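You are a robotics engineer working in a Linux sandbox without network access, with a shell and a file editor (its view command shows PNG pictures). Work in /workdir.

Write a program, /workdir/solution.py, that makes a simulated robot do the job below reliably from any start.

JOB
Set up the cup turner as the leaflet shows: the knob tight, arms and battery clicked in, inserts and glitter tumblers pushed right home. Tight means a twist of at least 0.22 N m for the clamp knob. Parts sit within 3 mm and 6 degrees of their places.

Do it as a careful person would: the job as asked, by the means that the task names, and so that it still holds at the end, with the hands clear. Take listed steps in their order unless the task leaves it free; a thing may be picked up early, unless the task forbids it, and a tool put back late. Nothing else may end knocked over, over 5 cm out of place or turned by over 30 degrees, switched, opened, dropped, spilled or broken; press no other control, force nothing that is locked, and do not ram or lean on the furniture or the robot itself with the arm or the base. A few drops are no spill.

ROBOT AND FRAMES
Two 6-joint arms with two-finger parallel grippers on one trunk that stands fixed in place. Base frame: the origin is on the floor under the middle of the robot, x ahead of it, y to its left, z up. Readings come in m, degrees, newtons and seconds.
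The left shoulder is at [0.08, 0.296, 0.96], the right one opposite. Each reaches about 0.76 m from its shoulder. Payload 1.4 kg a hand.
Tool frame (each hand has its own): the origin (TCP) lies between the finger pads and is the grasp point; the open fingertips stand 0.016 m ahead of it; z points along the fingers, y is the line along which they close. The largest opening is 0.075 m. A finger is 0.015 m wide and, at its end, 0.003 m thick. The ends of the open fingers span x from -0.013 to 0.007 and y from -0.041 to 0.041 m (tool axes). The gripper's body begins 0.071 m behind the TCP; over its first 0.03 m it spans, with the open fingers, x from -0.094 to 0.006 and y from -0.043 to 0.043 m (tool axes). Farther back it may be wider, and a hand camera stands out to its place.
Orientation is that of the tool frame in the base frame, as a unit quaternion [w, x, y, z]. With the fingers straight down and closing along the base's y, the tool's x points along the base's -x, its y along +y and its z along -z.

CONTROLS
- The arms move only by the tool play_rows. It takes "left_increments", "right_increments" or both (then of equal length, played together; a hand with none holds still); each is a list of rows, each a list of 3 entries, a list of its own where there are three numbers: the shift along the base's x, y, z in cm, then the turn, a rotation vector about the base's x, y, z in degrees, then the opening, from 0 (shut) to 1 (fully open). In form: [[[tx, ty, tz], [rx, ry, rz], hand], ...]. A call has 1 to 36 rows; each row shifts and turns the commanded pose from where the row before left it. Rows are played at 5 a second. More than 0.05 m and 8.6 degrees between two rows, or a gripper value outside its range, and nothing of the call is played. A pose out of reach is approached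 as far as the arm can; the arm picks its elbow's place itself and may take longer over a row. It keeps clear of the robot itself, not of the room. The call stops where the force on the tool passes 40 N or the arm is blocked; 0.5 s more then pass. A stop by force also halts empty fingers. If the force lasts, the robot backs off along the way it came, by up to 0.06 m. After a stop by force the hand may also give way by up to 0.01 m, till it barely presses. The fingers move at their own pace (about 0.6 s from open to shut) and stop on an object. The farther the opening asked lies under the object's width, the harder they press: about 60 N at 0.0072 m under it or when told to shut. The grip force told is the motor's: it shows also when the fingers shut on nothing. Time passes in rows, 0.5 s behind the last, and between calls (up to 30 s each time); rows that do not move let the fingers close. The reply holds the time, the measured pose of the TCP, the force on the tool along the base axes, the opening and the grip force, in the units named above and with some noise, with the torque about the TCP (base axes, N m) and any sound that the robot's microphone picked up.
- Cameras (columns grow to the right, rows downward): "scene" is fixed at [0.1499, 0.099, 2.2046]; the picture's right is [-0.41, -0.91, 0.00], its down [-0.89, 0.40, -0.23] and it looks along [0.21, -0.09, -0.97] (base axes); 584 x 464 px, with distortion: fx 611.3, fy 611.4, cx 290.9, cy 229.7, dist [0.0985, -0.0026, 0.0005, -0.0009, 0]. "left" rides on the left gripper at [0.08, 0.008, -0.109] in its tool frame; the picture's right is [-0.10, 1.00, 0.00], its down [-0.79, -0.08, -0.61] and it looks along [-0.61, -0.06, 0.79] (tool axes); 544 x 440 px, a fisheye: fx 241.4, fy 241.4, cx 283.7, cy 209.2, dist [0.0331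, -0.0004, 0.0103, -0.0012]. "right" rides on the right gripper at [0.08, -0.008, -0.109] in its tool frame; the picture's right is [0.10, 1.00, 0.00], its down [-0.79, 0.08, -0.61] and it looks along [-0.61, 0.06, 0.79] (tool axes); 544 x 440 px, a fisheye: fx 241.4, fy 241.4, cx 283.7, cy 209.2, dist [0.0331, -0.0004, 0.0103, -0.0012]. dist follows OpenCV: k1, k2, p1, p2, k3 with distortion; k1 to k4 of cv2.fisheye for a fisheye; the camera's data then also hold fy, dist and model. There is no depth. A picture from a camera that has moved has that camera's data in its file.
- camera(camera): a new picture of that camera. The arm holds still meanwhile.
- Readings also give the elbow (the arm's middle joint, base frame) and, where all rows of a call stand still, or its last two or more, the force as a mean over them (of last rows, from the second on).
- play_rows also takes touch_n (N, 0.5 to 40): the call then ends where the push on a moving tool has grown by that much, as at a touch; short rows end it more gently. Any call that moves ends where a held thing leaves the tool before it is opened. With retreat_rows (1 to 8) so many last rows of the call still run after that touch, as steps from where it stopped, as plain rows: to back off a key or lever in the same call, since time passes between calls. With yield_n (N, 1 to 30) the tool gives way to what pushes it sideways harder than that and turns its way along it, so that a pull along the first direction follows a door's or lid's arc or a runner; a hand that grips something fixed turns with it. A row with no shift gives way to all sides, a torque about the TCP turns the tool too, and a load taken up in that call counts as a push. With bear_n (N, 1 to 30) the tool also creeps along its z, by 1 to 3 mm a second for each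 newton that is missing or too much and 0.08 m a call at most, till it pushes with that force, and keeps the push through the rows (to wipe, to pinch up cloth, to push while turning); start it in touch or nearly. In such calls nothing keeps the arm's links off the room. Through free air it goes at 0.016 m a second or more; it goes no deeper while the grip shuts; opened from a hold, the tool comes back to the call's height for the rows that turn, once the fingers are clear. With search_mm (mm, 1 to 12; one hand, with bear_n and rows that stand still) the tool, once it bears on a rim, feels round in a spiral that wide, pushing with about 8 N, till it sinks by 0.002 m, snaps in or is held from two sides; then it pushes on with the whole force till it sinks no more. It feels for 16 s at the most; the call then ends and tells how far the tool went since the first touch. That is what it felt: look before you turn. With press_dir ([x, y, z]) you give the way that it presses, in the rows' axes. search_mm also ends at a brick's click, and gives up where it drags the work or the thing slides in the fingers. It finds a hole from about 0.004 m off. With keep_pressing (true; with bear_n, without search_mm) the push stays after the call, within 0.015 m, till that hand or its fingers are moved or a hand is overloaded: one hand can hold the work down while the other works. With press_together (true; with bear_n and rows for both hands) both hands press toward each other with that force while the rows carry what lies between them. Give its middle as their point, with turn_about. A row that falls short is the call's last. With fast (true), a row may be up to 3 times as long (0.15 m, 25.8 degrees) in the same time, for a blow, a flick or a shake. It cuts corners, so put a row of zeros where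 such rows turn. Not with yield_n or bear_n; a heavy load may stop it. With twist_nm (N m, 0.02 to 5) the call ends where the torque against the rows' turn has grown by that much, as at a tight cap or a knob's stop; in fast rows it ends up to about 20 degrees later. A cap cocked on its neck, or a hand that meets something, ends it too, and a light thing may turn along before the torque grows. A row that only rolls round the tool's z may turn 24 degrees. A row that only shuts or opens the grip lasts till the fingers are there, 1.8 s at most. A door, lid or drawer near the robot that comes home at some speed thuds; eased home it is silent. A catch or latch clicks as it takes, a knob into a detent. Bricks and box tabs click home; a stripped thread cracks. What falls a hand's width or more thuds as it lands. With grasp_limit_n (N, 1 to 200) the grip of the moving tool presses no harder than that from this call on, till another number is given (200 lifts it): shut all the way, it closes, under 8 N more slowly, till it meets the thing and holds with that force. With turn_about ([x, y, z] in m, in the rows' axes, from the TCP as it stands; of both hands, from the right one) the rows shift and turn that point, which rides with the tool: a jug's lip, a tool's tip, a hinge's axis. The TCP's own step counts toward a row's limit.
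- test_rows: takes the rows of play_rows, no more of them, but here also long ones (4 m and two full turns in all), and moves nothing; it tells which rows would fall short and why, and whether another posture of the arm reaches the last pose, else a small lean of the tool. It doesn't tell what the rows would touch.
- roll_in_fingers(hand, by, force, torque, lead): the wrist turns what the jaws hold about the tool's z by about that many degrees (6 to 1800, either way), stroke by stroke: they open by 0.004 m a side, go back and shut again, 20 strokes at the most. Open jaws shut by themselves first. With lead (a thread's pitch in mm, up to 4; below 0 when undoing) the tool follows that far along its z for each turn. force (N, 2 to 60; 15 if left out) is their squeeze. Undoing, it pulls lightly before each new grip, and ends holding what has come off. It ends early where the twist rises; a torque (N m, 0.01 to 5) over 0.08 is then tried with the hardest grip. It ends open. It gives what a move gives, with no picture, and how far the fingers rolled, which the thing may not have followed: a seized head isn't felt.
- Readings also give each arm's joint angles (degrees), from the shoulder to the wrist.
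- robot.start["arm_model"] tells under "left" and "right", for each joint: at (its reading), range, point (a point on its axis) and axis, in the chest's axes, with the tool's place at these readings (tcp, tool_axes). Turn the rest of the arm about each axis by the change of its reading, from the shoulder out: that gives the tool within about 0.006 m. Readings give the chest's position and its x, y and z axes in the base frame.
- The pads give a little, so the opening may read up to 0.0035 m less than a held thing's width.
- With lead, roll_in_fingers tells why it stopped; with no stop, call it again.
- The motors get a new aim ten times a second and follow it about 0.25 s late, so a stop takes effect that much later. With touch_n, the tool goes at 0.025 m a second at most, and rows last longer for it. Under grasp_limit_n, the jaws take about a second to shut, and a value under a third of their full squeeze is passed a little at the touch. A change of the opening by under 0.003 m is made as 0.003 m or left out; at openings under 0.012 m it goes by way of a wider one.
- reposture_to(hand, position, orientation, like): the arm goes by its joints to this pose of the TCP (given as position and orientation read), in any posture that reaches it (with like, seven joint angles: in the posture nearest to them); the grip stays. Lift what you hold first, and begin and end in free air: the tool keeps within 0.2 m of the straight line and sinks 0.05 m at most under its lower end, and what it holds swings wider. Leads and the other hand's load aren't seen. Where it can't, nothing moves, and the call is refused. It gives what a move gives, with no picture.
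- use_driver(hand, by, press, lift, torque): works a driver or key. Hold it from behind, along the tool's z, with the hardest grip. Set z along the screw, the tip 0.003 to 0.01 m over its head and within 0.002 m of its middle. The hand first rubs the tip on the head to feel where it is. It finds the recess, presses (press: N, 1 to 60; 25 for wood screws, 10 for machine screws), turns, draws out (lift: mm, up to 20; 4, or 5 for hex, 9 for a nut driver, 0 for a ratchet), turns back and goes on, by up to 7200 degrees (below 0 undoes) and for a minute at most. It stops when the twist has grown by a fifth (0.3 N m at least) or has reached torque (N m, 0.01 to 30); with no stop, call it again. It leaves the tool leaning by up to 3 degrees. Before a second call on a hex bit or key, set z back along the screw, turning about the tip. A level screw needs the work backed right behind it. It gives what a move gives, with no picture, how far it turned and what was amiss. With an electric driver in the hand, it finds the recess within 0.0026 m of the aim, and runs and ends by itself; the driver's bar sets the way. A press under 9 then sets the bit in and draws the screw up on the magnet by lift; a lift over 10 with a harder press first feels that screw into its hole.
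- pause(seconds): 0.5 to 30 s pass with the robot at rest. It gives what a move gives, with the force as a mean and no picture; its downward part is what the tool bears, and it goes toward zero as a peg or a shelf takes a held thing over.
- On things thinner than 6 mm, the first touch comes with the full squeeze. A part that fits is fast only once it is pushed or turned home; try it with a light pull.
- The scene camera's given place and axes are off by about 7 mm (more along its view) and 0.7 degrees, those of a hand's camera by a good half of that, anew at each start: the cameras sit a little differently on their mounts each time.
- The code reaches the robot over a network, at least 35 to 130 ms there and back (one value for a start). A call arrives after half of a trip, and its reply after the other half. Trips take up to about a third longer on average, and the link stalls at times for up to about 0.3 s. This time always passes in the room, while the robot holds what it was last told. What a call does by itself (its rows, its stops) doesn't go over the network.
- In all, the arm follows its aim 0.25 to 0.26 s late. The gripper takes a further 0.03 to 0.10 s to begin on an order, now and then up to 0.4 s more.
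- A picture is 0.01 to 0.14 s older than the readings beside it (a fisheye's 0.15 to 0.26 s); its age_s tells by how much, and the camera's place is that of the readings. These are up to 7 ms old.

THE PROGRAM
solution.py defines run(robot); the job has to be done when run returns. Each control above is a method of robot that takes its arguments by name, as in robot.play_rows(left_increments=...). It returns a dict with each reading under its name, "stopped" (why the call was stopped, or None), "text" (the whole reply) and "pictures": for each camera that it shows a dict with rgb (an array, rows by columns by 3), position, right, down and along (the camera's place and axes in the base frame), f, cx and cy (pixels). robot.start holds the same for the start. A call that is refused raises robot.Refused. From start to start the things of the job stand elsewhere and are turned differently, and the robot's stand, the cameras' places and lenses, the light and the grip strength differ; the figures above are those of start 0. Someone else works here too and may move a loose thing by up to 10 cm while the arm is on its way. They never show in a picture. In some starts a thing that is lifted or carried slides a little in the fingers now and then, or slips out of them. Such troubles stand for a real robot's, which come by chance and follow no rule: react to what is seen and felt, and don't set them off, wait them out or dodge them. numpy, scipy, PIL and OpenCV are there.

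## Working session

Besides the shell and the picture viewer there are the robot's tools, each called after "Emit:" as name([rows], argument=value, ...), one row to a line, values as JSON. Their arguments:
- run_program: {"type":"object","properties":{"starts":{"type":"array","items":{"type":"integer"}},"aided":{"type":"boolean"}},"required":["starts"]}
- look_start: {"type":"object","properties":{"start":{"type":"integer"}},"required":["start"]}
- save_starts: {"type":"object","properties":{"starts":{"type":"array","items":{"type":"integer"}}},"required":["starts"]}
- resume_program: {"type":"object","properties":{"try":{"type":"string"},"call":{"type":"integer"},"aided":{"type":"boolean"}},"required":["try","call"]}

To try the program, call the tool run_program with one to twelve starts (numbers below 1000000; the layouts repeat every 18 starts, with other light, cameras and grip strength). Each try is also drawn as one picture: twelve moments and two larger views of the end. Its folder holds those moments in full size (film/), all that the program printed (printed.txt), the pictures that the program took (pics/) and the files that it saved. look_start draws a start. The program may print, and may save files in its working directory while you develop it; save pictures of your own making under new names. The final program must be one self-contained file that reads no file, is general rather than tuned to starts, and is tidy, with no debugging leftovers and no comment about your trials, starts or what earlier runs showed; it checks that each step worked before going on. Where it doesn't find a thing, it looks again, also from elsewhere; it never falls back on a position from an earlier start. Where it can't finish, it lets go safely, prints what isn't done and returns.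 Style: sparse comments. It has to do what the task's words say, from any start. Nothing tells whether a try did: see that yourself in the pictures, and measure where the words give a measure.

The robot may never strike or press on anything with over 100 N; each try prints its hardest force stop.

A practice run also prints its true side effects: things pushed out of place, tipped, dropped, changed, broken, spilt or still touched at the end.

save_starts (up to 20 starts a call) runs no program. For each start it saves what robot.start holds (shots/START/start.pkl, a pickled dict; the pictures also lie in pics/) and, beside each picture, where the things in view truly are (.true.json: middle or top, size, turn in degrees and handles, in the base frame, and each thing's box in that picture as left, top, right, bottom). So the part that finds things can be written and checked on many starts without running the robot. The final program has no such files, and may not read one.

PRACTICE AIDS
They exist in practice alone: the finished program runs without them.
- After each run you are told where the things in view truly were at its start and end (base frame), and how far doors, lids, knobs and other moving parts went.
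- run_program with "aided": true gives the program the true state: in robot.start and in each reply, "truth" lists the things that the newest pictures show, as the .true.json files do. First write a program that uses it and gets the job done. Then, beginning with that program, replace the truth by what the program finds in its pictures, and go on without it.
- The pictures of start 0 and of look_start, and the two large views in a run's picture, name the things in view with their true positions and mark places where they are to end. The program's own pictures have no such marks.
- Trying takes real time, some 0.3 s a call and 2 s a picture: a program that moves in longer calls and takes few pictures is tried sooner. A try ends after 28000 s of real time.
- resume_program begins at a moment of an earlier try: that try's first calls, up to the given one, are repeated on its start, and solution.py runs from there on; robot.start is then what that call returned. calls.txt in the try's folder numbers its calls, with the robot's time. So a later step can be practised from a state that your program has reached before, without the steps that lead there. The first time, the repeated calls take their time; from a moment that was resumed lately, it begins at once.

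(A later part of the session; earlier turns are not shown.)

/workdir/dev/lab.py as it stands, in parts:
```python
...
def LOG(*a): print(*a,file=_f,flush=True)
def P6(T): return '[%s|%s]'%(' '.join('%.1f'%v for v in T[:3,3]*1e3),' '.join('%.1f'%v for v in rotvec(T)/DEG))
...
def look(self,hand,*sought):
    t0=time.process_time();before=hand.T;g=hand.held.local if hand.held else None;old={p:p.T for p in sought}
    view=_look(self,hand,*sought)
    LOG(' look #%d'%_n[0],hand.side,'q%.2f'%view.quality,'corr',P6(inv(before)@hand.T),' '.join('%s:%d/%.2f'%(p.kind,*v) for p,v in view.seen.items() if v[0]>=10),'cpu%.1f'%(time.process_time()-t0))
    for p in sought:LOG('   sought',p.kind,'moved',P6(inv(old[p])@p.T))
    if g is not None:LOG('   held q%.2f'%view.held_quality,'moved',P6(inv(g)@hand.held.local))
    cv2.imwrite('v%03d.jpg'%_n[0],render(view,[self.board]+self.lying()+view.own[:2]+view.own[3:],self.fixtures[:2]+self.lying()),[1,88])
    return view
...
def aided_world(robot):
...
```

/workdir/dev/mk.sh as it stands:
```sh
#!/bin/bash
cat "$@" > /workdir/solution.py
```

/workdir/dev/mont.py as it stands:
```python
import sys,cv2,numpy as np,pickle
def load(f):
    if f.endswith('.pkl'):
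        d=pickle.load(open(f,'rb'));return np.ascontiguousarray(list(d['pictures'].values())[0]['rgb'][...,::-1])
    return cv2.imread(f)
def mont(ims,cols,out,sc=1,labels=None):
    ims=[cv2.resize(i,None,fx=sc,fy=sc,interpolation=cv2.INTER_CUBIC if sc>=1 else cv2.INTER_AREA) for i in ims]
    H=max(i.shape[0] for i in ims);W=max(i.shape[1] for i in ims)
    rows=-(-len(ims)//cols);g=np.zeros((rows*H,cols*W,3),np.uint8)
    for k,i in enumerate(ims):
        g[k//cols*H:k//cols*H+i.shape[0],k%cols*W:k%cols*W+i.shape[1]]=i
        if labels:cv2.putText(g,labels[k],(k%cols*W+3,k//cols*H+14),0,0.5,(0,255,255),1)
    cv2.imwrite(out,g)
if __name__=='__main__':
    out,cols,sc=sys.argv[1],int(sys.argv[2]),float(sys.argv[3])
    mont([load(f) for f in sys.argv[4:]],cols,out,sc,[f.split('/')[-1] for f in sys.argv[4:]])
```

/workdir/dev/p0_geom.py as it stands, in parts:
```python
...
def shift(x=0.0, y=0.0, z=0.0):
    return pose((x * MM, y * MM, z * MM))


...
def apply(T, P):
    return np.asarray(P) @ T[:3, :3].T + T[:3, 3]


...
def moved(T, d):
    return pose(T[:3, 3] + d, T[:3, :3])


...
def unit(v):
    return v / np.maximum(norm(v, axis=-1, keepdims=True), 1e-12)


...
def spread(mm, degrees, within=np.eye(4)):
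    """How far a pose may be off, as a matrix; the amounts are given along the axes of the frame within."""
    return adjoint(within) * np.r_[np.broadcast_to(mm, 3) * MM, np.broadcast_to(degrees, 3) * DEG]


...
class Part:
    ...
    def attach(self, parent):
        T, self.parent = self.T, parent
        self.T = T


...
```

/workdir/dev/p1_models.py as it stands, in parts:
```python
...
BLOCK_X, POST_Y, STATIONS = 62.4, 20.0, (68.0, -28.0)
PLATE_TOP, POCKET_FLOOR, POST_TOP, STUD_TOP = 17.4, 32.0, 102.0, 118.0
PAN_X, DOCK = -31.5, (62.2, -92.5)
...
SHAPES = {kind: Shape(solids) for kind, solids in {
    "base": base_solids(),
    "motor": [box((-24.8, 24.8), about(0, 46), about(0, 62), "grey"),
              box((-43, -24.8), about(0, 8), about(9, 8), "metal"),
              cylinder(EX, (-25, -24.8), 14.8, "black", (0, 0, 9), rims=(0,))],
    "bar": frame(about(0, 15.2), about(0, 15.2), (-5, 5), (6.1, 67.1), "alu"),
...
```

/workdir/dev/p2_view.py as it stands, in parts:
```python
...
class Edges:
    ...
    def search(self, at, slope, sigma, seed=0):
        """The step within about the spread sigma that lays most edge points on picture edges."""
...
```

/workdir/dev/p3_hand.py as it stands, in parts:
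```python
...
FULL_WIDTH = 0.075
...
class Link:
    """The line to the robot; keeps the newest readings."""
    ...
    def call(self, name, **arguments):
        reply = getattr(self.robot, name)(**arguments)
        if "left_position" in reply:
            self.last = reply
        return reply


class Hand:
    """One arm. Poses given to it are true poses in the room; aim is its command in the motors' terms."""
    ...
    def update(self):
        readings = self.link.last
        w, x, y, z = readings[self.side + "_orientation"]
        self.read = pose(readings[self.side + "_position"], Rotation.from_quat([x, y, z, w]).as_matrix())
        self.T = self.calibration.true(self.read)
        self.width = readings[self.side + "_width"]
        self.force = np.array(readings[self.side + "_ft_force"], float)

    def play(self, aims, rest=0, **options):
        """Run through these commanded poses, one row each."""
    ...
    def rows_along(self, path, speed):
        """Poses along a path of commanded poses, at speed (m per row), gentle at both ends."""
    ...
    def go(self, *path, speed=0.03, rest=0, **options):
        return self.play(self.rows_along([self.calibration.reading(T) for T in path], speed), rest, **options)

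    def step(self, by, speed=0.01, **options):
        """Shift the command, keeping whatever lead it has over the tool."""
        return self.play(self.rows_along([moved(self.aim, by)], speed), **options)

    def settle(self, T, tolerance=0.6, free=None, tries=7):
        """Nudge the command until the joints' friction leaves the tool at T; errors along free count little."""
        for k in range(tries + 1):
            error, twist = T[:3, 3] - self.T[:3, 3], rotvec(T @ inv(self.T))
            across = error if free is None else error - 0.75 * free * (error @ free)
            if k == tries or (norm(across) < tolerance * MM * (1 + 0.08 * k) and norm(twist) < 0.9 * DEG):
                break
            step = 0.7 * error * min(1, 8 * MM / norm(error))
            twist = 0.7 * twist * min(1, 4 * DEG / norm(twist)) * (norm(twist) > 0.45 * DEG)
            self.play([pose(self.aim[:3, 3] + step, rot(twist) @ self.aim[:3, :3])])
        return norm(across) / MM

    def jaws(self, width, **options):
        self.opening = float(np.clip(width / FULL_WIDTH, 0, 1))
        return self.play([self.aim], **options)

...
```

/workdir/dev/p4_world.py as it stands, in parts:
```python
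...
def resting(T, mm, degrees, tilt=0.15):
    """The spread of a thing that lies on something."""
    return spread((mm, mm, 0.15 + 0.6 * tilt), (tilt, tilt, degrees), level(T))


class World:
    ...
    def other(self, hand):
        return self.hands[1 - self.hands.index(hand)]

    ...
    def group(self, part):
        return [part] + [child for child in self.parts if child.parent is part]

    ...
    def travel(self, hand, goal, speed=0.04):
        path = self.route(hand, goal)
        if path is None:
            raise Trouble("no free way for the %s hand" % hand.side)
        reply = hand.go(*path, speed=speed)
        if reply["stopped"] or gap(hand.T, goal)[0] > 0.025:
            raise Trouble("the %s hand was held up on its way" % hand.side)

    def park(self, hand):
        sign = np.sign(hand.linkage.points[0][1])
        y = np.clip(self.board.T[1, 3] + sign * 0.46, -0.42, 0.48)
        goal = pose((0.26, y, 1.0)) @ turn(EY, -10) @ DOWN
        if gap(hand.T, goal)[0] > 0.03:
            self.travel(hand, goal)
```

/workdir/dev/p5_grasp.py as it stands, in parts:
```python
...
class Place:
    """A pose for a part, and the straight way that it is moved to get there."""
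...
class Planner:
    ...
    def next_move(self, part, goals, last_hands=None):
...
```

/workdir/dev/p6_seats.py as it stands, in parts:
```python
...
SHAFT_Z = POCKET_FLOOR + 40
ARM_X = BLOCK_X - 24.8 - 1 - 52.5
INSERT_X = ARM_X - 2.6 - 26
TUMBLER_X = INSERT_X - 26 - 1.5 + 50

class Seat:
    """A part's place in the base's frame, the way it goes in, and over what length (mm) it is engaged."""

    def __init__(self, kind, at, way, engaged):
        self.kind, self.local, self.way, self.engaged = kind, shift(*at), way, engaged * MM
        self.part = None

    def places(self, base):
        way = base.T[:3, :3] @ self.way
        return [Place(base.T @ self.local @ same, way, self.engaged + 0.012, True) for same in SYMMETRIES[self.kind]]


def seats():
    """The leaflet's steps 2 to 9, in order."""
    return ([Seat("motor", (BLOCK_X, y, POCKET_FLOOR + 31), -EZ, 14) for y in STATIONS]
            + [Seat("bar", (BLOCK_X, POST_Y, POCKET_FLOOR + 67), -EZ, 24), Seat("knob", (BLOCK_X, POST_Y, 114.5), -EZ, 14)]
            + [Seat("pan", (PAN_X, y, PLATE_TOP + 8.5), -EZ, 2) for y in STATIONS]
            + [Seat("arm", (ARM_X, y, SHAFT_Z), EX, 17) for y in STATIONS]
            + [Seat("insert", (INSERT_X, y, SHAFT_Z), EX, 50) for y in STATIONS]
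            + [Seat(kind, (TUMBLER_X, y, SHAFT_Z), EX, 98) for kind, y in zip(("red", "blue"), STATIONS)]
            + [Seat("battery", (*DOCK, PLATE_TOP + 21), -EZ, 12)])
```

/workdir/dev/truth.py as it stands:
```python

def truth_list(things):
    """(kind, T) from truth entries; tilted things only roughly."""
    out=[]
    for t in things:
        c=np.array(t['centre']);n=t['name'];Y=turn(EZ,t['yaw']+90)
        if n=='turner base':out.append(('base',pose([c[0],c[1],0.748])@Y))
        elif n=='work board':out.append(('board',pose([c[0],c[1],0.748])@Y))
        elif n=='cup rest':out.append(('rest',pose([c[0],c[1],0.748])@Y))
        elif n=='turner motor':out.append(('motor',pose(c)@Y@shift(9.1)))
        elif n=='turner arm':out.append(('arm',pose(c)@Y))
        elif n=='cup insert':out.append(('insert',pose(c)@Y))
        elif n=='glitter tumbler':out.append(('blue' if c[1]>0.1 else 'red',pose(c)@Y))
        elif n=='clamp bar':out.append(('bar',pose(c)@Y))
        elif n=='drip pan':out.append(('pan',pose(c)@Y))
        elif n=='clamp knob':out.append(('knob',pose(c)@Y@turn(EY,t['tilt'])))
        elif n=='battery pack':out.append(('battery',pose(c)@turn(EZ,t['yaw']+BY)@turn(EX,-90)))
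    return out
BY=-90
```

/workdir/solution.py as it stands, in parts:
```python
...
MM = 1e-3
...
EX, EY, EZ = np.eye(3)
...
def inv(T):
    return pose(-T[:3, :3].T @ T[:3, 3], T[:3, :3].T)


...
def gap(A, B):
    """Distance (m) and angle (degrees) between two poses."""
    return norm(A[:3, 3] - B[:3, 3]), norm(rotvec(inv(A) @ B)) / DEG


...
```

```bash
cd /workdir; cut -c1-120 runs/008_start11/calls.txt | sed -n '1,3p;30,34p'
cat > dev/p7_job.py <<'E'

# ---------------------------------------------------------------- the job

class Job:
    def __init__(self, world):
        self.world, self.planner, self.seats = world, Planner(world), seats()

    def take(self, part, move):
        world, hand = self.world, move.hand
        world.park(world.other(hand))
        hand.opening = min((move.width + 2 * move.gaps[0]) / FULL_WIDTH, 1.0)
        world.travel(hand, moved(part.T @ move.grasp, HOVER * EZ))
        part.slack = resting(part.T, 2.0, 2.0, 0.5)
        world.look(hand, part)
        hand.go(moved(part.T @ move.grasp, 0.012 * EZ), speed=0.015)
        world.look(hand, part)
        tool = part.T @ move.grasp
        hand.shift_to(tool, speed=0.006)
        hand.settle(tool, 1.0, tries=3)
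        hand.jaws(0)
        part.attach(hand)
        hand.held, hand.held_width = part, hand.width
        part.slack = spread((1.5, 1.5, 1.5), (2, 3, 2), inv(part.local))
        hand.step(HOVER * EZ, speed=0.015)
        world.look(hand)

    def release(self, hand, gap, parent=None):
        part = hand.held
        hand.jaws(hand.width + 2 * gap + 1 * MM)
        part.attach(parent)
        hand.held = None
        hand.step(HOVER * EZ, speed=0.012)

    def put(self, move):
        world, hand, part = self.world, move.hand, move.hand.held
        world.travel(hand, moved(move.place.T @ inv(part.local), 0.03 * EZ))
        world.look(hand)
        hand.go(moved(move.place.T @ inv(part.local), 0.005 * EZ), speed=0.012)
        hand.shift_to(moved(move.place.T @ inv(part.local), -0.002 * EZ), speed=0.003)
        self.release(hand, move.gaps[1])
        part.T, part.slack = move.place.T, resting(move.place.T, 2.5, 3)
        world.look(hand, part)

    def fetch(self, part, seat):
        while True:
            move = self.planner.next_move(part, seat.places(self.world.base))
            LOG('MOVE', part.kind, self.planner.last[0], [(m.hand.side, m.width, m.gaps) for m in self.planner.last[1]])
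            self.take(part, move)
            if move.place.final:
                return move
            self.put(move)

    def line_up(self, hand, seat, same, back):
        world, part = self.world, hand.held
        def tool(back):
            return moved(seat.pose(world.base), -back * seat.direction(world.base)) @ same @ inv(part.local)
        world.travel(hand, tool(back + 0.010))
        sought = [world.base] + ([seat.on.part] if seat.on else [])
        world.base.slack = resting(world.base.T, 1.0, 0.5, 0.05)
        world.look(hand, *sought)
        hand.go(tool(back), speed=0.005)
        for k in range(3):
            world.look(hand, *sought)
            if k and gap(hand.T, tool(back))[0] < 0.9 * MM:
                break
            LOG('settle', hand.settle(tool(back), 0.5, seat.direction(world.base)))

    def offset(self, hand, seat, same):
        return inv(seat.pose(self.world.base) @ same) @ hand.held.T
E
python3 - <<'E'
s=open('/workdir/dev/p3_hand.py').read()
s=s.replace('''    def settle(self, T''','''    def shift_to(self, T, speed=0.01, **options):
        aim = pose(self.aim[:3, 3] + T[:3, 3] - self.T[:3, 3], (T @ inv(self.T) @ self.aim)[:3, :3])
        return self.play(self.rows_along([aim], speed), **options)

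    def settle(self, T''')
open('/workdir/dev/p3_hand.py','w').write(s)
s=open('/workdir/dev/p6_seats.py').read()
s=s[:s.index('class Seat:')]+'''class Seat:
    """A part's place in the base's frame, the way it goes in, over what length (mm), and the seat it hangs on."""

    def __init__(self, kind, at, way, engaged, on=None):
        self.kind, self.local, self.way, self.engaged, self.on = kind, shift(*at), way, engaged * MM, on
        self.part = None

    def pose(self, base):
        if self.on is None:
            return base.T @ self.local
        same = min(SYMMETRIES[self.on.kind], key=lambda S: gap(self.on.part.local @ S, self.on.local)[1])
        return self.on.part.T @ same @ inv(self.on.local) @ self.local

    def direction(self, base):
        return self.pose(base)[:3, :3] @ self.way

    def places(self, base):
        T, way = self.pose(base), self.direction(base)
        return [Place(T @ same, way, self.engaged + 0.012, True) for same in SYMMETRIES[self.kind]]


def seats():
    """The leaflet's steps 2 to 9, in order."""
    motors = [Seat("motor", (BLOCK_X, y, POCKET_FLOOR + 31), -EZ, 14) for y in STATIONS]
    clamp = [Seat("bar", (BLOCK_X, POST_Y, POCKET_FLOOR + 67), -EZ, 8), Seat("knob", (BLOCK_X, POST_Y, 114.5), -EZ, 14)]
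    pans = [Seat("pan", (PAN_X, y, PLATE_TOP + 8.5), -EZ, 2) for y in STATIONS]
    arms = [Seat("arm", (ARM_X, y, SHAFT_Z), EX, 17, on) for y, on in zip(STATIONS, motors)]
    inserts = [Seat("insert", (INSERT_X, y, SHAFT_Z), EX, 50, on) for y, on in zip(STATIONS, arms)]
    tumblers = [Seat(kind, (TUMBLER_X, y, SHAFT_Z), EX, 98, on) for kind, y, on in zip(("red", "blue"), STATIONS, inserts)]
    return motors + clamp + pans + arms + inserts + tumblers + [Seat("battery", (*DOCK, PLATE_TOP + 21), -EZ, 12)]
'''
open('/workdir/dev/p6_seats.py','w').write(s)
E
cat >> dev/lab.py <<'E'
def checkpoint(job,tag='',**extra):
    l=job.world.link;r,last=l.robot,l.last;l.robot=None;l.last={k:v for k,v in last.items() if k!='pictures'}
    import io
    class Pk(pickle.Pickler):
        def persistent_id(s,o):
            if isinstance(o,type) and o.__name__ in globals() and globals()[o.__name__] is o and o.__module__==Job.__module__:return 'c'+o.__name__
            if isinstance(o,Shape):return 's'+[k for k,v in SHAPES.items() if v is o][0]
            if isinstance(o,Planner):return 'p'
    with open('ck_%d.pkl'%_n[0],'wb') as f:Pk(f).dump((job,_n[0],extra))
    l.robot,l.last=r,last;LOG('CHECKPOINT',_n[0],tag)
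def restore(robot,path):
    class Up(pickle.Unpickler):
        def persistent_load(s,i):return None if i=='p' else globals()[i[1:]] if i[0]=='c' else SHAPES[i[1:]]
    job,_n[0],extra=Up(open(path,'rb')).load();job.world.link.robot=robot;job.planner=Planner(job.world)
    return job,extra
def TRUTH(w,*names):
    tr=w.link.call('camera',camera='scene')['truth'];b=[t for t in tr if t['name']=='turner base']
    B=truth_list(b)[0][1] if b else w.base.T
    LOG('TRUTH base',b and (b[0]['centre'],b[0]['yaw'],b[0]['tilt']),[(t['name'],apply(inv(B),t['centre'])*1e3,t['yaw'],t['tilt']) for t in tr if any(n in t['name'] for n in names)])
def nearest(w,seat):
    c=[p for p in w.parts if p.kind==seat.kind and p.parent is None]
    return min(c,key=lambda p:-(inv(w.board.T)@p.T)[1,3]*np.sign(seat.local[1,3]))
E
cat > tmp/e6.py <<'E'

def run(robot):
    w=aided_world(robot);L,R=w.hands;base=w.base;job=Job(w)
    for h,sg in ((L,1),(R,-1)):
        w.park(w.other(h))
        for p,yaw,tilt in [((0.30,0.2,0.97),-20,15),((0.36,0.22,0.92),20,25),((0.36,0.1,0.95),-40,20)]:
            w.travel(h,tool((p[0],p[1]*sg+0.03,p[2]),yaw*sg,tilt));w.look(h)
    for seat in job.seats[:4]:
        part=nearest(w,seat);move=job.fetch(part,seat);h=move.hand
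        same=inv(seat.pose(base))@move.place.T;same[:3,3]=0
        job.line_up(h,seat,same,(0.024 if seat.kind=='bar' else seat.engaged)+0.003)
        LOG('OFF',P6(job.offset(h,seat,same)))
        checkpoint(job,seat.kind,move_hand=h.side,same=same)
        if seat.kind=='knob':break
        if seat.kind=='bar':
            h.step(-0.0165*EZ,speed=0.005);LOG('OFF',P6(job.offset(h,seat,same)));w.look(h,base)
            h.settle(moved(seat.pose(base),0.0105*EZ)@same@inv(part.local),0.4,EZ);LOG('OFF',P6(job.offset(h,seat,same)))
        h.step(-(seat.engaged+0.008)*EZ,speed=0.004,touch_n=5);LOG('OFF',P6(job.offset(h,seat,same)))
        h.play([h.aim],bear_n=8,search_mm=3,press_dir=[0,0,-1]);LOG('OFF',P6(job.offset(h,seat,same)))
        job.release(h,move.gaps[1],base);seat.part=part;part.local=seat.local@same;part.slack=spread(1,1.5);w.look(h,base,part)
        TRUTH(w,seat.kind)
E
dev/mk.sh dev/p[0-7]*.py dev/truth.py dev/lab.py tmp/e6.py
```

```text
1 1.6 s play_rows
2 2.9 s play_rows
3 3.0 s camera
30 39.7 s play_rows
31 41.1 s play_rows
32 43.7 s play_rows
```

Emit:
run_program(starts=[15], aided=true)

```text
start 15: the program ran to its end; ended at 208 s after 136 calls; force stops 0; side effects: turner knob is still touched; picture: runs/009_start15/film.png
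truly, at the start (base frame, m): turner base middle [0.433, 0.044, 0.807], turned -89.0 degrees; turner motor middle [0.494, 0.231, 0.779], turned -89.0 degrees; drip pan middle [0.434, 0.434, 0.756], turned -51.0 degrees; cup insert middle [0.325, 0.32, 0.778], turned -89.0 degrees; glitter tumbler middle [0.45, -0.233, 0.783], turned -89.0 degrees; turner motor middle [0.487, -0.123, 0.779], turned 1.0 degrees; drip pan middle [0.39, -0.374, 0.756], turned 3.0 degrees; cup insert middle [0.339, -0.236, 0.778], turned -89.0 degrees; glitter tumbler middle [0.436, 0.322, 0.783], turned -89.0 degrees; clamp bar middle [0.287, 0.086, 0.753], turned -89.0 degrees; turner arm middle [0.341, 0.214, 0.76], turned -89.0 degrees; turner arm middle [0.35, -0.13, 0.76], turned -89.0 degrees; clamp knob middle [0.311, -0.071, 0.758], turned 97.0 degrees; battery pack middle [0.245, -0.147, 0.761], turned -179.0 degrees; work board middle [0.418, 0.044, 0.744], turned -89.0 degrees; cup rest middle [0.405, -0.234, 0.753], turned -89.0 degrees
truly, at the end (base frame, m): turner base middle [0.431, 0.043, 0.807], turned -89.0 degrees; turner motor middle [0.481, 0.112, 0.814], turned -89.0 degrees; drip pan middle [0.434, 0.434, 0.756], turned -51.0 degrees; cup insert middle [0.325, 0.32, 0.778], turned -89.0 degrees; glitter tumbler middle [0.45, -0.233, 0.783], turned -89.0 degrees; turner motor middle [0.485, 0.016, 0.811], turned -89.0 degrees; drip pan middle [0.39, -0.374, 0.756], turned 3.0 degrees; cup insert middle [0.339, -0.236, 0.778], turned -89.0 degrees; glitter tumbler middle [0.436, 0.322, 0.783], turned -89.0 degrees; clamp bar middle [0.283, 0.086, 0.753], turned -84.0 degrees; turner arm middle [0.341, 0.214, 0.76], turned -89.0 degrees; turner arm middle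 [0.35, -0.13, 0.76], turned -89.0 degrees; clamp knob middle [0.491, 0.065, 0.882], turned 120.0 degrees; battery pack middle [0.245, -0.147, 0.761], turned -179.0 degrees; work board middle [0.418, 0.044, 0.744], turned -89.0 degrees; turner leaflet middle [0.758, 0.024, 0.873], turned -84.0 degrees
```

```bash
cd /workdir; cat > dev/show.py <<'E'
import sys,re
f=sys.argv[1];a=int(sys.argv[2]) if len(sys.argv)>2 else 0;b=int(sys.argv[3]) if len(sys.argv)>3 else 10**6
full=len(sys.argv)>4
n=0
for l in open(f if f.endswith('txt') else f+'/log.txt'):
    m=re.search(r'#(\d+)',l)
    if m:n=int(m.group(1))
    if a<=n<=b:
        l=l.rstrip()
        l=re.sub(r" \{'(stopped|the |hardest|search|bear|sound).*$",'',l) if ' play ' in l else l
        l=re.sub(r'; the commanded pose[^\'"]*','',l).replace('the force on the tool changed by as much as was asked','TOUCH')
        if l.startswith(' look') and not full:l=re.sub(r' (board|rest):\S+','',l);l=re.sub(r' \w+:\d+/0\.[5-9]\d','',l)
        if l.startswith('     TEXT') and 'TOUCH' in l and l.count("', '")==0 and l.count('", ')==0:continue
        if l.startswith('  #') and not full:l=re.sub(r' M \[[^\]]*\]','',l) if 'twist' not in l else l
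        print(re.sub(r' +',' ',l)[:420])
E
python3 dev/show.py runs/009_start15 25 136
```

```text
 look #25 right q0.71 corr [1.9 -1.6 1.5|0.4 0.3 0.4] cpu0.7
MOVE motor 5.336156845466025 [('left', np.float64(0.046), (np.float64(0.008), np.float64(0.005)))]
 #26 t37 play r 11 [ 263.9 -414.1 998. ] F [ 2.4 -2. 2.1] w45.1 g0
 #27 t40 play l 12 [504.7 228.6 848.3] F [-8.1 2.2 0.4] w61.9 g0
 look #28 left q0.69 corr [-1.3 -0.1 -0.9|0.4 -0.0 0.2] cpu0.4
 sought motor moved [-0.2 -0.2 -0.4|-0.1 -0.1 0.1]
 #29 t42 play l 4 [503. 229.9 808.3] F [-1.9 0.5 1.3] w61.9 g0
 look #30 left q0.66 corr [-0.1 -0.4 1.3|0.1 0.0 0.0] cpu0.3
 sought motor moved [0.4 -0.0 -0.3|0.0 -0.1 0.0]
 #31 t44 play l 4 [501.5 230.7 798.1] F [ 0.9 -0.6 1.4] w61.9 g0
 #32 t45 play l 1 [501.5 230.6 796.7] F [-3.4 0.5 1.7] w61.9 g0
 #33 t46 play l 1 [502.3 230.7 796.5] F [-0.4 -0.7 0.7] w45.6 g57
 #34 t48 play l 5 [500.3 230.9 842.8] F [ 2.8 -1. -2.8] w45.6 g57
 look #35 left q0.65 corr [0.2 -0.1 0.7|0.0 0.1 0.1] cpu0.4
 held q0.66 moved [-0.2 0.1 0.9|0.2 0.6 0.3]
 #36 t50 play l 6 [489.4 114.4 855.3] F [ 3. -1.5 0. ] w45.6 g57
 look #37 left q0.71 corr [0.1 0.6 0.4|-0.3 0.1 0.3] cpu0.6
 sought base moved [0.3 -0.2 -0.1|0.0 0.0 0.0]
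 held q0.66 moved [0.1 -0.3 -0.2|-0.0 0.2 -0.6]
 #38 t52 play l 4 [489.7 114.4 844.9] F [ 1.1 -1. 0.3] w45.6 g57
 look #39 left q0.69 corr [0.1 0.1 0.7|0.0 0.0 0.0] blue:50/0.48 cpu0.5
 sought base moved [-0.1 -0.1 0.0|0.0 0.0 -0.0]
 held q0.62 moved [-0.0 -0.0 0.1|-0.0 -0.1 -0.1]
 #40 t54 play l 1 [492.8 113.6 845.4] F [-5.7 2. -2.4] w45.6 g57
 #41 t55 play l 1 [491.9 112.3 846. ] F [ 9.6 -4.1 -3.1] w45.6 g57
 #42 t56 play l 1 [491.7 113.5 845.3] F [ 2.6 -1.2 -2.7] w45.6 g57
 #43 t56 play l 1 [492.6 112.9 846.7] F [ 4.2 -1.2 -1.4] w45.6 g57
settle 0.25718784724949967
 look #44 left q0.69 corr [0.2 0.2 0.4|-0.0 0.0 -0.0] blue:48/0.47 cpu0.6
 sought base moved [-0.1 -0.2 0.0|0.0 0.0 0.0]
 held q0.61 moved [-0.0 0.1 0.0|-0.0 0.0 0.2]
OFF [0.0 0.2 16.6|-0.1 -0.0 0.4]
CHECKPOINT 44 motor
 #45 t58 play l 7 {'touch_n': 5} [493.7 113.2 843.5] F [-4.4 1.9 -0.1] w45.6 g57 stopped in row 4 (left hand): TOUCH's line, as far along as the tool got
OFF [1.2 0.4 13.4|-0.1 -0.0 0.4]
 #46 t76 play l 1
 TEXT ['the left tool went since the first touch: [-0.0002, 0.0004, -0.0015]']
OFF [0.6 -0.9 10.8|-0.2 -3.1 1.0]
 #47 t77 play l 1 [485.4 114. 835. ] F [-2.9 2. -0.5] w56.6 g0
 #48 t78 play l 6 [483.9 114.2 882.5] F [ 0.7 -0.1 -1.4] w56.6 g0
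 look #49 left q0.66 corr [-0.5 0.5 -0.0|-0.1 -0.0 -0.0] motor:151/0.38 cpu0.5
 sought base moved [0.0 -0.1 0.0|0.0 -0.0 -0.0]
 sought motor moved [-0.3 0.1 2.7|-0.2 -1.6 -0.5]
TRUTH base ([0.433, 0.044, 0.807], -89.0, 0) [('turner motor', array([51.2, 68.1, 66. ]), -89.0, 110), ('turner motor', array([ 51.1, -167.9, 31. ]), 1.0, 90)]
MOVE motor 5.5071892898814925 [('right', np.float64(0.046), (np.float64(0.008), np.float64(0.005)))]
 #51 t83 play l 14 [253.1 481.5 990.1] F [4.4 3.7 2. ] w56.6 g0
 #52 t86 play r 14 [ 482.7 -118.7 848.5] F [-8.7 -2.3 -0.4] w61.9 g0
 look #53 right q0.59 corr [-2.2 3.5 -0.5|-0.2 -0.3 0.2] motor:58/0.23 red:28/0.45 arm:149/0.49 battery:80/0.10 cpu0.6
 sought motor moved [1.0 -0.5 0.1|0.3 0.1 -0.3]
 #54 t88 play r 4 [ 487. -118.7 807.3] F [-2.5 -1.3 1.5] w61.9 g0
 look #55 right q0.58 corr [-0.4 -0.4 0.0|0.1 0.0 -0.1] motor:11/0.11 insert:15/0.42 red:40/0.45 battery:32/0.08 cpu0.5
 sought motor moved [-0.1 0.1 0.0|0.0 0.0 0.0]
 #56 t91 play r 4 [ 487.9 -119.6 795.1] F [-0.3 0.4 2.4] w61.9 g0
 #57 t92 play r 1 [ 488.3 -119.2 795.2] F [1.5 0.6 1.3] w45.6 g57
 #58 t94 play r 5 [ 487. -120.8 842.2] F [-6.2 -0.1 -3.4] w45.6 g57
 look #59 right q0.56 corr [1.0 1.4 2.0|-0.1 0.1 0.0] motor:35/0.19 battery:71/0.15 cpu0.5
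 held q0.56 moved [0.9 -1.0 1.5|-0.3 -0.2 0.4]
 #60 t99 play r 16 [489.7 11.9 852.2] F [ 5.4 4.9 -0.8] w45.6 g58
 look #61 right q0.53 corr [0.6 -0.8 0.6|0.1 0.3 -0.2] motor:168/0.12 cpu0.8
 sought base moved [-0.1 0.7 -0.1|-0.0 0.0 -0.0]
 held q0.60 moved [-0.2 0.0 -0.1|0.0 0.5 -0.1]
 #62 t101 play r 4 [489.2 12.5 843.3] F [4.2 3.3 1.9] w45.6 g57
 look #63 right q0.53 corr [0.5 -0.6 1.0|0.1 0.0 0.1] motor:170/0.12 cpu0.6
 sought base moved [-0.2 0.6 0.2|-0.0 0.0 -0.0]
 held q0.54 moved [-0.0 -0.1 0.1|0.0 -0.2 -0.2]
 #64 t103 play r 1 [491.6 15.8 843.7] F [ 4.9 3.3 -2. ] w45.6 g57
 #65 t104 play r 1 [492.9 17.2 844.7] F [ 8.8 8.4 -1.8] w45.6 g57
 #66 t105 play r 1 [492.3 16.3 843.2] F [ 4.3 3.2 -1.3] w45.6 g57
 #67 t105 play r 1 [493.1 15.4 845.3] F [ 4.3 2.4 -3.1] w45.6 g57
 #68 t106 play r 1 [493.1 15.4 845.1] F [ 1.3 1.3 -2.1] w45.6 g57
 #69 t107 play r 1 [493.1 17. 846.1] F [-1.8 -1. -2.6] w45.6 g57
settle 0.6397589005285748
 look #70 right q0.54 corr [0.5 -0.2 0.6|0.1 0.1 0.0] motor:171/0.12 cpu0.7
 sought base moved [-0.1 0.1 0.1|-0.0 0.0 -0.0]
 held q0.57 moved [-0.0 0.2 -0.0|0.1 -0.0 0.7]
OFF [0.2 0.4 17.1|0.1 0.3 0.5]
CHECKPOINT 70 motor
 #71 t109 play r 7 {'touch_n': 5} [491.4 16.5 844.7] F [-0.2 0.6 -0.8] w45.6 g57 stopped in row 2 (right hand): TOUCH's line, as far along as the tool got
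OFF [-1.6 -0.0 15.7|0.0 0.5 0.6]
 #72 t127 play r 1
 TEXT ['the right tool went since the first touch: [0.0006, 0.0005, -0.0002]']
OFF [0.2 0.9 -2.3|-0.4 -1.5 1.0]
 #73 t129 play r 1 [493.6 16.8 828.4] F [0.2 0.8 1. ] w56.6 g0
 #74 t131 play r 6 [492.3 19.5 866.8] F [ 0.1 -0.3 -2.2] w56.6 g0
 look #75 right q0.56 corr [-0.2 -0.2 -0.0|0.1 -0.0 0.0] motor:170/0.14 cpu0.7
 sought base moved [0.1 0.1 -0.1|-0.0 0.0 0.0]
 sought motor moved [0.3 0.0 -0.4|-0.3 0.5 -0.4]
TRUTH base ([0.433, 0.044, 0.807], -89.0, 0) [('turner motor', array([51.2, 69.1, 66. ]), -89.0, 110), ('turner motor', array([ 53.5, -26.9, 63. ]), -89.0, 90)]
MOVE bar 5.636222567686478 [('left', np.float64(0.0274), (np.float64(0.008), np.float64(0.008)))]
 #77 t136 play r 16 [ 264. -413.3 991.2] F [ 4. -1.7 2. ] w56.6 g0
 #78 t139 play l 14 [276.5 93.4 807.6] F [0.5 0.5 1.5] w43.7 g0
 look #79 left q0.60 corr [2.9 -2.6 -0.1|0.2 0.5 -0.0] motor:35/0.20 battery:10/0.01 cpu0.6
 sought bar moved [-0.4 1.2 0.0|-0.4 -0.0 -0.2]
 #80 t141 play l 4 [278.1 93.2 770.2] F [-1.5 -0.5 2.2] w43.7 g0
 look #81 left q0.58 corr [0.0 -0.4 0.2|0.0 0.1 0.1] cpu0.5
 sought bar moved [-0.0 -0.0 -0.0|-0.4 -0.0 -0.0]
 #82 t143 play l 3 [283. 92.2 765.3] F [-1.2 -0.3 7.1] w43.4 g0
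 #83 t144 play l 1 [283. 91.8 765.4] F [-2.6 2.4 6.7] w43.4 g0
 #84 t145 play l 1 [283.3 92. 765.3] F [-3.1 1.8 7.9] w43.4 g0
 #85 t146 play l 1 [283.5 91.2 765.2] F [-5.1 4. 8.6] w43.4 g0
 #86 t147 play l 1 [285.6 89.9 765.7] F [-0.4 0.2 6.6] w27.2 g57
 #87 t149 play l 5 [287.3 90. 814.1] F [ 1. -0.3 0.3] w0.0 g44 stopped in row 5 (left hand): the held thing left the tool
 TEXT ['stopped in row 5 (left hand): the held thing left the tool']
 look #88 left q0.59 corr [0.3 -0.3 0.1|0.0 0.0 0.0] motor:61/0.15 cpu0.6
 held q0.36 moved [-1.6 -0.0 0.7|2.8 3.6 4.6]
 #89 t153 play l 9 [495.4 69.1 896.6] F [-7.4 2.6 -1.3] w0.0 g44
 look #90 left q0.63 corr [-0.9 -0.1 0.2|0.2 -0.2 -0.3] motor:71/0.12 battery:72/0.29 cpu0.8
 sought base moved [0.3 -0.2 -0.1|0.0 -0.0 -0.1]
 held q0.17 moved [-3.4 0.4 -0.3|-0.2 1.7 -1.3]
 #91 t155 play l 4 [497.6 69.1 886.3] F [-6.3 3.2 -1.7] w0.0 g44
 look #92 left q0.63 corr [0.3 -0.0 0.2|0.0 0.0 0.1] motor:90/0.08 battery:70/0.25 cpu0.7
 sought base moved [-0.0 -0.1 -0.1|0.0 -0.0 0.1]
 held q0.17 moved [-4.7 2.0 -0.7|-1.5 1.2 -2.1]
 #93 t157 play l 1 [500.9 67.3 887.3] F [-5.8 3.2 -1.5] w0.0 g44
 #94 t158 play l 1 [500.9 66.3 886.9] F [ 7.5 -4.5 1.2] w0.0 g44
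 #95 t158 play l 1 [501.4 66.4 887. ] F [-2.3 1.9 -1.1] w0.0 g44
settle 0.6054079649221957
 look #96 left q0.63 corr [0.1 -0.0 0.0|0.1 -0.0 0.0] motor:91/0.09 red:12/0.48 battery:71/0.29 cpu0.8
 sought base moved [0.0 0.1 -0.1|0.0 -0.0 0.0]
 held q0.14 moved [-2.0 1.5 -0.2|-1.7 0.4 -0.1]
 #97 t160 play l 1 [503.4 64.7 887.6] F [1.1 0.2 2. ] w0.0 g44
settle 0.5378899199279469
 look #98 left q0.63 corr [0.1 0.5 -0.2|-0.1 -0.0 0.0] motor:87/0.10 battery:73/0.28 cpu0.9
 sought base moved [-0.0 -0.2 -0.1|0.0 -0.0 0.0]
 held q0.19 moved [-2.9 1.0 -0.1|-0.3 0.8 -0.5]
 #99 t162 play l 1 [506.3 63.6 887.2] F [-8.7 3.8 -1.8] w0.0 g43
settle 0.40121037224767814
OFF [0.2 0.4 26.9|-0.1 0.3 -0.2]
CHECKPOINT 99 bar
 #100 t164 play l 5 [505. 64.4 871.7] F [-0.1 0.4 0.5] w0.0 g44
OFF [-1.1 1.3 11.4|-0.0 0.6 -0.3]
 look #101 left q0.63 corr [0.0 -0.3 0.1|0.1 0.0 0.0] motor:83/0.10 battery:74/0.26 cpu0.8
 sought base moved [0.1 0.2 0.1|0.0 -0.0 -0.0]
 held q0.16 moved [-2.5 -3.2 1.5|-2.8 1.1 -1.2]
 #102 t166 play l 1 [508. 66.6 870.2] F [0.8 1.9 1. ] w0.0 g44
 #103 t166 play l 1 [508.4 67. 869.5] F [-4.2 2.9 -0.6] w0.0 g44
 #104 t167 play l 1 [509.1 64.9 870.1] F [-5.1 3.2 -1.2] w0.0 g44
 #105 t168 play l 1 [509.4 65.4 869.8] F [-5.3 2.5 -0.8] w0.0 g44
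 #106 t169 play l 1 [507.8 66.6 867.6] F [ 4.3 -1.4 0. ] w0.0 g44
 #107 t170 play l 1 [508.4 66.9 869.2] F [ 0.8 -0.8 -1.6] w0.0 g44
OFF [-0.3 0.5 9.7|0.1 0.1 0.2]
 #108 t170 play l 6 {'touch_n': 5} [508.8 67.4 869. ] F [-0.1 0.4 0.3] w0.0 g44 stopped in row 2 (left hand): TOUCH's line, as far along as the tool got
OFF [0.1 0.9 9.5|0.0 0.2 0.3]
 #109 t179 play l 1
 TEXT ['the left tool went since the first touch: [0.0026, 0.0029, -0.007]', 'stopped in row 1 (left hand): it sank and bears again, or is held from two sides']
OFF [17.7 1.7 -42.8|-0.7 -1.8 0.2]
 #110 t180 play l 1 [534.5 68.2 819.6] F [0.7 2.1 2. ] w16.8 g0
 #111 t182 play l 6 [523.4 68.4 863.6] F [-0.2 0.8 -1.6] w17.1 g0
 look #112 left q0.55 corr [0.5 -0.0 0.5|-0.0 0.1 0.0] motor:106/0.10 bar:105/0.03 battery:60/0.34 cpu0.8
 sought base moved [-0.1 -0.2 0.1|0.0 -0.0 0.0]
 sought bar moved [0.2 0.3 -0.5|-0.3 0.0 0.2]
TRUTH base ([0.433, 0.044, 0.807], -89.0, 0) [('clamp bar', array([-149.2, 44.6, 5. ]), -84.0, 0)]
MOVE knob 5.388309438460985 [('left', np.float64(0.0294), (np.float64(0.008), np.float64(0.008)))]
 #114 t186 play l 10 [305.8 -69.9 819.4] F [-2.4 5.2 2.2] w45.1 g0
 look #115 left q0.61 corr [0.9 1.4 0.2|-0.2 0.2 0.4] red:39/0.43 bar:41/0.23 arm:123/0.46 battery:109/0.16 cpu0.4
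 sought knob moved [-0.6 -0.1 0.0|0.0 0.0 -0.3]
 #116 t188 play l 4 [304.1 -71.1 782.6] F [-0.1 -0.8 0.8] w45.1 g0
 look #117 left q0.56 corr [0.9 0.8 0.9|0.0 0.2 -0.0] bar:19/0.39 arm:93/0.49 battery:104/0.17 cpu0.3
 sought knob moved [0.3 0.3 0.1|0.1 0.0 0.1]
 #118 t189 play l 3 [306.8 -71.2 771.8] F [-1.7 1.7 0.4] w45.1 g0
 #119 t190 play l 1 [308. -71.8 772.4] F [-3.1 2. 1. ] w45.1 g0
 #120 t192 play l 1 [308.4 -71.6 772.3] F [0.5 0.1 1. ] w32.8 g57
 #121 t193 play l 5 [308.1 -70. 820.7] F [-0.3 -0.1 -2.2] w32.8 g57
 look #122 left q0.60 corr [0.7 -0.3 0.7|-0.1 0.1 0.0] red:36/0.47 bar:42/0.21 battery:111/0.15 cpu0.4
 held q0.59 moved [-1.2 1.0 0.1|0.9 0.7 0.2]
 #123 t197 play l 10 [487.1 67.4 901.3] F [-3.6 2.1 -0.6] w32.8 g57
 look #124 left q0.60 corr [-0.6 0.7 -0.7|-0.0 -0.1 0.1] motor:116/0.19 pan:74/0.25 bar:135/0.07 cpu0.7
 sought base moved [0.1 -0.6 0.0|-0.0 0.0 -0.1]
 held q0.65 moved [-0.0 0.3 -0.2|0.6 0.1 0.0]
 #125 t199 play l 4 [486.7 65.7 889.7] F [ 1.7 -1. 2.3] w32.8 g56
 look #126 left q0.62 corr [-0.1 0.6 0.1|0.0 -0.0 -0.1] motor:118/0.23 pan:79/0.30 bar:122/0.05 cpu0.7
 sought base moved [0.0 -0.2 0.0|0.0 -0.0 -0.0]
 held q0.64 moved [-0.0 0.2 -0.1|0.4 -0.0 0.4]
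 #127 t201 play l 1 [488.5 64. 891.6] F [-4.7 2.5 -0.4] w32.8 g57
 #128 t201 play l 1 [488.4 63.6 891.7] F [-0.4 0.3 1. ] w32.8 g57
 #129 t202 play l 1 [488.3 63.6 891.6] F [-0.8 1.8 1.1] w32.8 g57
 #130 t203 play l 1 [489.1 63.6 890.9] F [-4.1 2.2 -0.8] w32.8 g57
settle 0.5533795785476641
 look #131 left q0.62 corr [0.2 -0.1 0.2|0.1 0.0 -0.0] motor:122/0.25 pan:75/0.29 bar:135/0.07 cpu0.7
 sought base moved [0.0 0.2 0.1|0.0 0.0 0.0]
 held q0.66 moved [0.0 0.1 -0.1|0.1 -0.1 0.2]
 #132 t205 play l 1 [489.5 63.9 891.4] F [-7.3 4.4 -2. ] w32.8 g57
 #133 t206 play l 1 [490.2 64.7 891.8] F [-3.3 1.1 -0.8] w32.8 g56
 #134 t206 play l 1 [489.3 63.8 892. ] F [ 0. -0.4 0.5] w32.8 g56
settle 0.6094545933258381
 look #135 left q0.63 corr [0.1 -0.2 0.1|0.0 0.0 0.1] motor:121/0.25 pan:76/0.34 bar:125/0.06 cpu0.7
 sought base moved [0.0 0.3 0.1|-0.0 0.0 0.0]
 held q0.65 moved [-0.0 0.1 -0.1|0.1 -0.0 0.1]
 #136 t208 play l 1 [489.3 64.4 892.5] F [-4.1 2.3 -0.8] w32.8 g57
settle 0.5273685657901793
OFF [0.4 0.4 17.3|0.2 -0.1 0.0]
CHECKPOINT 136 knob
```

```bash
cd /workdir; grep -A1 -E '#(46|72|109) ' runs/009_start15/log.txt | cut -c1-330; python3 - <<'E'
import sys,glob;sys.path.insert(0,'dev')
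from mont import *
d='runs/009_start15/'
mont([load(d+'v%03d.jpg'%k)[250:800,200:900] for k in (44,49,81,88,117,135)],3,'tmp/a.png',0.9,list('44 49 81 88 117 135'.split()))
E
```

```text
  #46 t76 play l 1 {'bear_n': 8, 'search_mm': 3, 'press_dir': [0, 0, -1]} [492.2 111.9 840.7] F [ 1.8 -1.   8.2] M [0.03, -0.22, -0.14] w45.6 g57  {'the left tool went since the first touch': [-0.0002, 0.0004, -0.0015]}
     TEXT ['the left tool went since the first touch: [-0.0002, 0.0004, -0.0015]']
--
  #72 t127 play r 1 {'bear_n': 8, 'search_mm': 3, 'press_dir': [0, 0, -1]} [492.5  17.6 826.2] F [-10.1  -8.1   9.6] M [0.27, -0.24, -0.11] w45.6 g57  {'the right tool went since the first touch': [0.0006, 0.0005, -0.0002]}
     TEXT ['the right tool went since the first touch: [0.0006, 0.0005, -0.0002]']
--
  #109 t179 play l 1 {'bear_n': 8, 'search_mm': 3, 'press_dir': [0, 0, -1]} [525.7  68.5 816.9] F [-2.1  2.1  0.9] M [-0.06, -0.07, -0.02] w0.0 g44 stopped in row 1 (left hand): it sank and bears again, or is held from two sides; the commanded pose is now the measured one {'the left tool went since the first touch': [0.0026, 0.0
     TEXT ['the left tool went since the first touch: [0.0026, 0.0029, -0.007]', 'stopped in row 1 (left hand): it sank and bears again, or is held from two sides; the commanded pose is now the measured one']
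```

View /workdir/tmp/a.png

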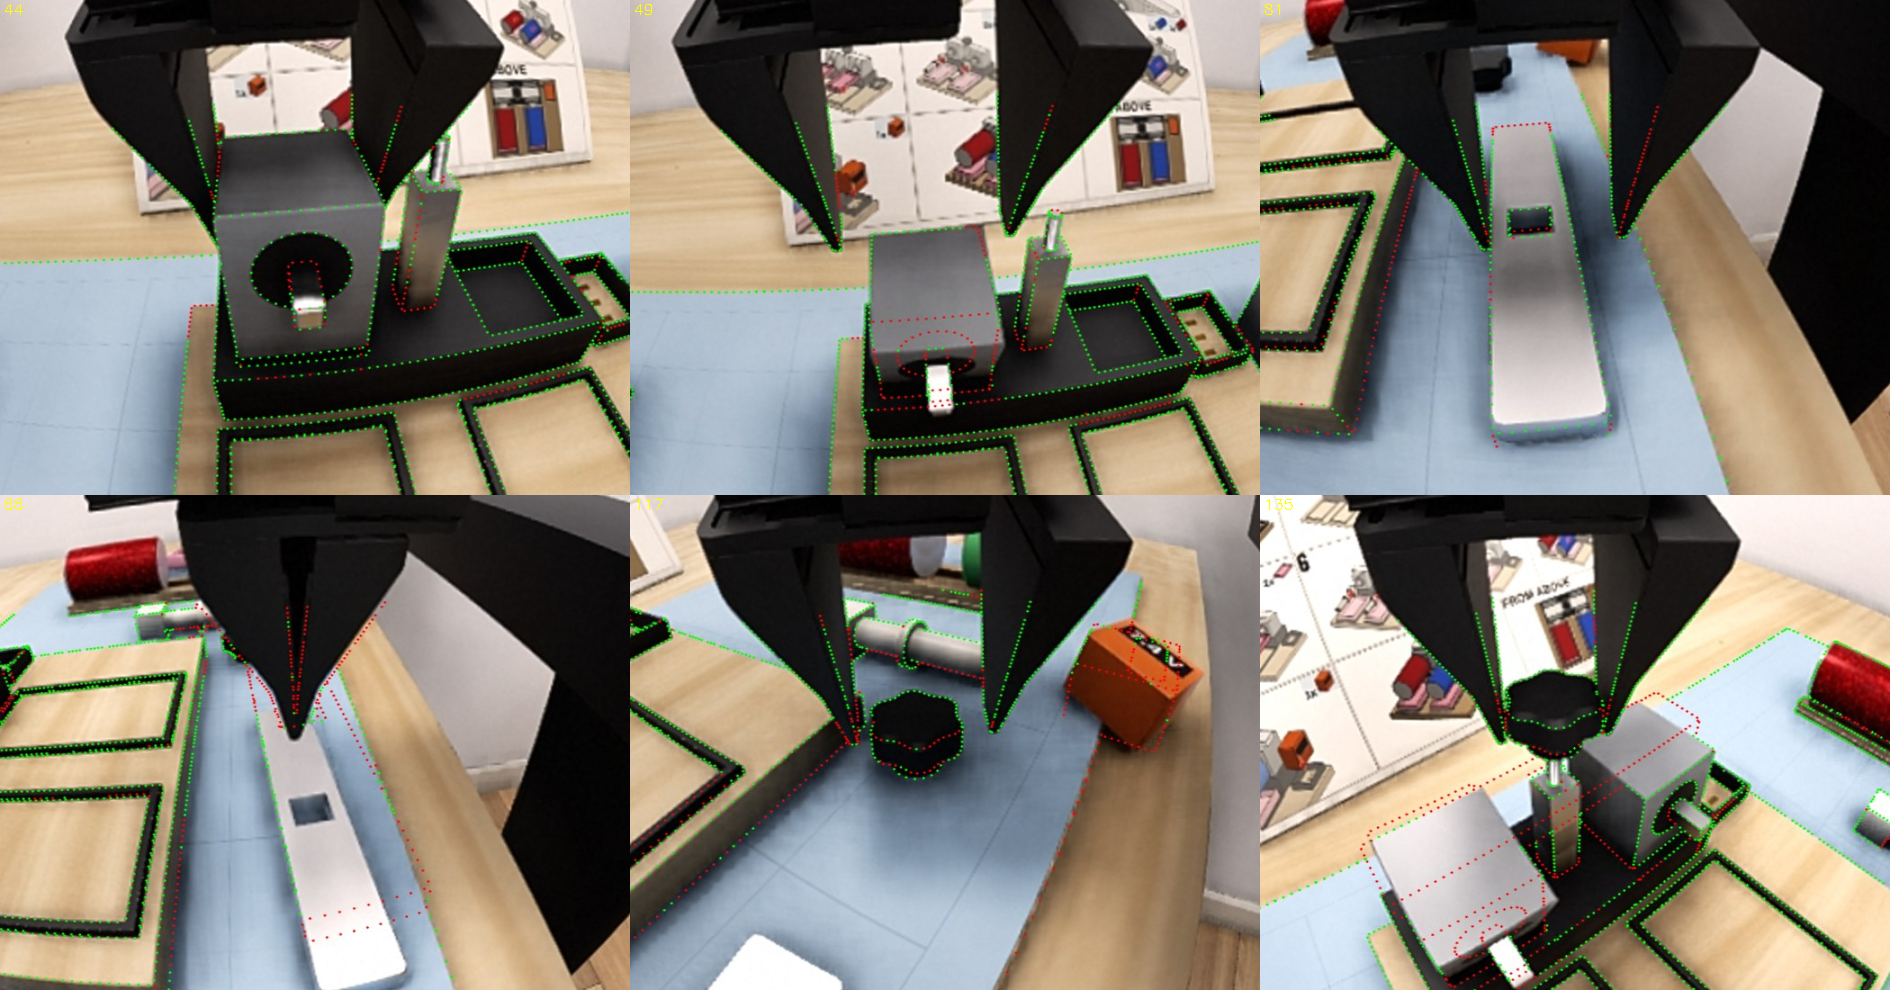

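```bash
cd /workdir
cat > tmp/e7.py <<'E'

def run(robot):
    Link.call=_call
    link=Link(robot);h=Hand(link,'left');h.calibration.state[:]=0;h.update();rng=np.random.default_rng(1);out=[]
    def lat(T,way):
        e=T[:3,3]-h.T[:3,3];return e-way*(e@way),e@way
    for trial in range(5):
      for way in (-EZ,EX):
        for method in 'BCDE':
            T=tool(np.array([0.46,0.12,0.93])+rng.uniform(-.04,.04,3)*(1,1,.3),rng.choice([0,0,-90]) if way[2] else 0,rng.choice([20,30]))
            h.go(moved(T,rng.uniform(-.03,.03,3)+(0,0,.02)),moved(T,-way*.014));E=[]
            side=unit(np.cross(EZ,T[:3,3]-h.linkage.points[0])) if way[2] else EZ
            def note():
                e,a=lat(T,way);E.append(np.r_[e,a]*1e3);return e,a
            if method in 'BD':
                h.go(T,speed=0.005)
                for k in range(4):
                    e,a=note();A=moved(h.aim,e*(1 if k==0 else .8)+way*a*.5)
                    back=-way*.008+(side*.005 if method=='B' else 0)
                    h.play([moved(A,back),moved(A,back),moved(A,back*.6),moved(A,back*.3),moved(A,back*.1),A])
                note()
            else:
                for left in (10,7,5,3,1.5,0) if method=='C' else (10,8,6.5,5,4,3,2,1,0):
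                    e,a=lat(T,way);h.play([moved(h.aim,e*.7+way*(a-left*MM)*.9)]);note()
            h.step(way*.003,speed=.002);note()
            out.append((method,way,np.array(E)))
    pickle.dump(out,open('o.pkl','wb'))
E
dev/mk.sh dev/p[0-7]*.py dev/truth.py dev/lab.py tmp/e7.py
```

```text
(no output)
```

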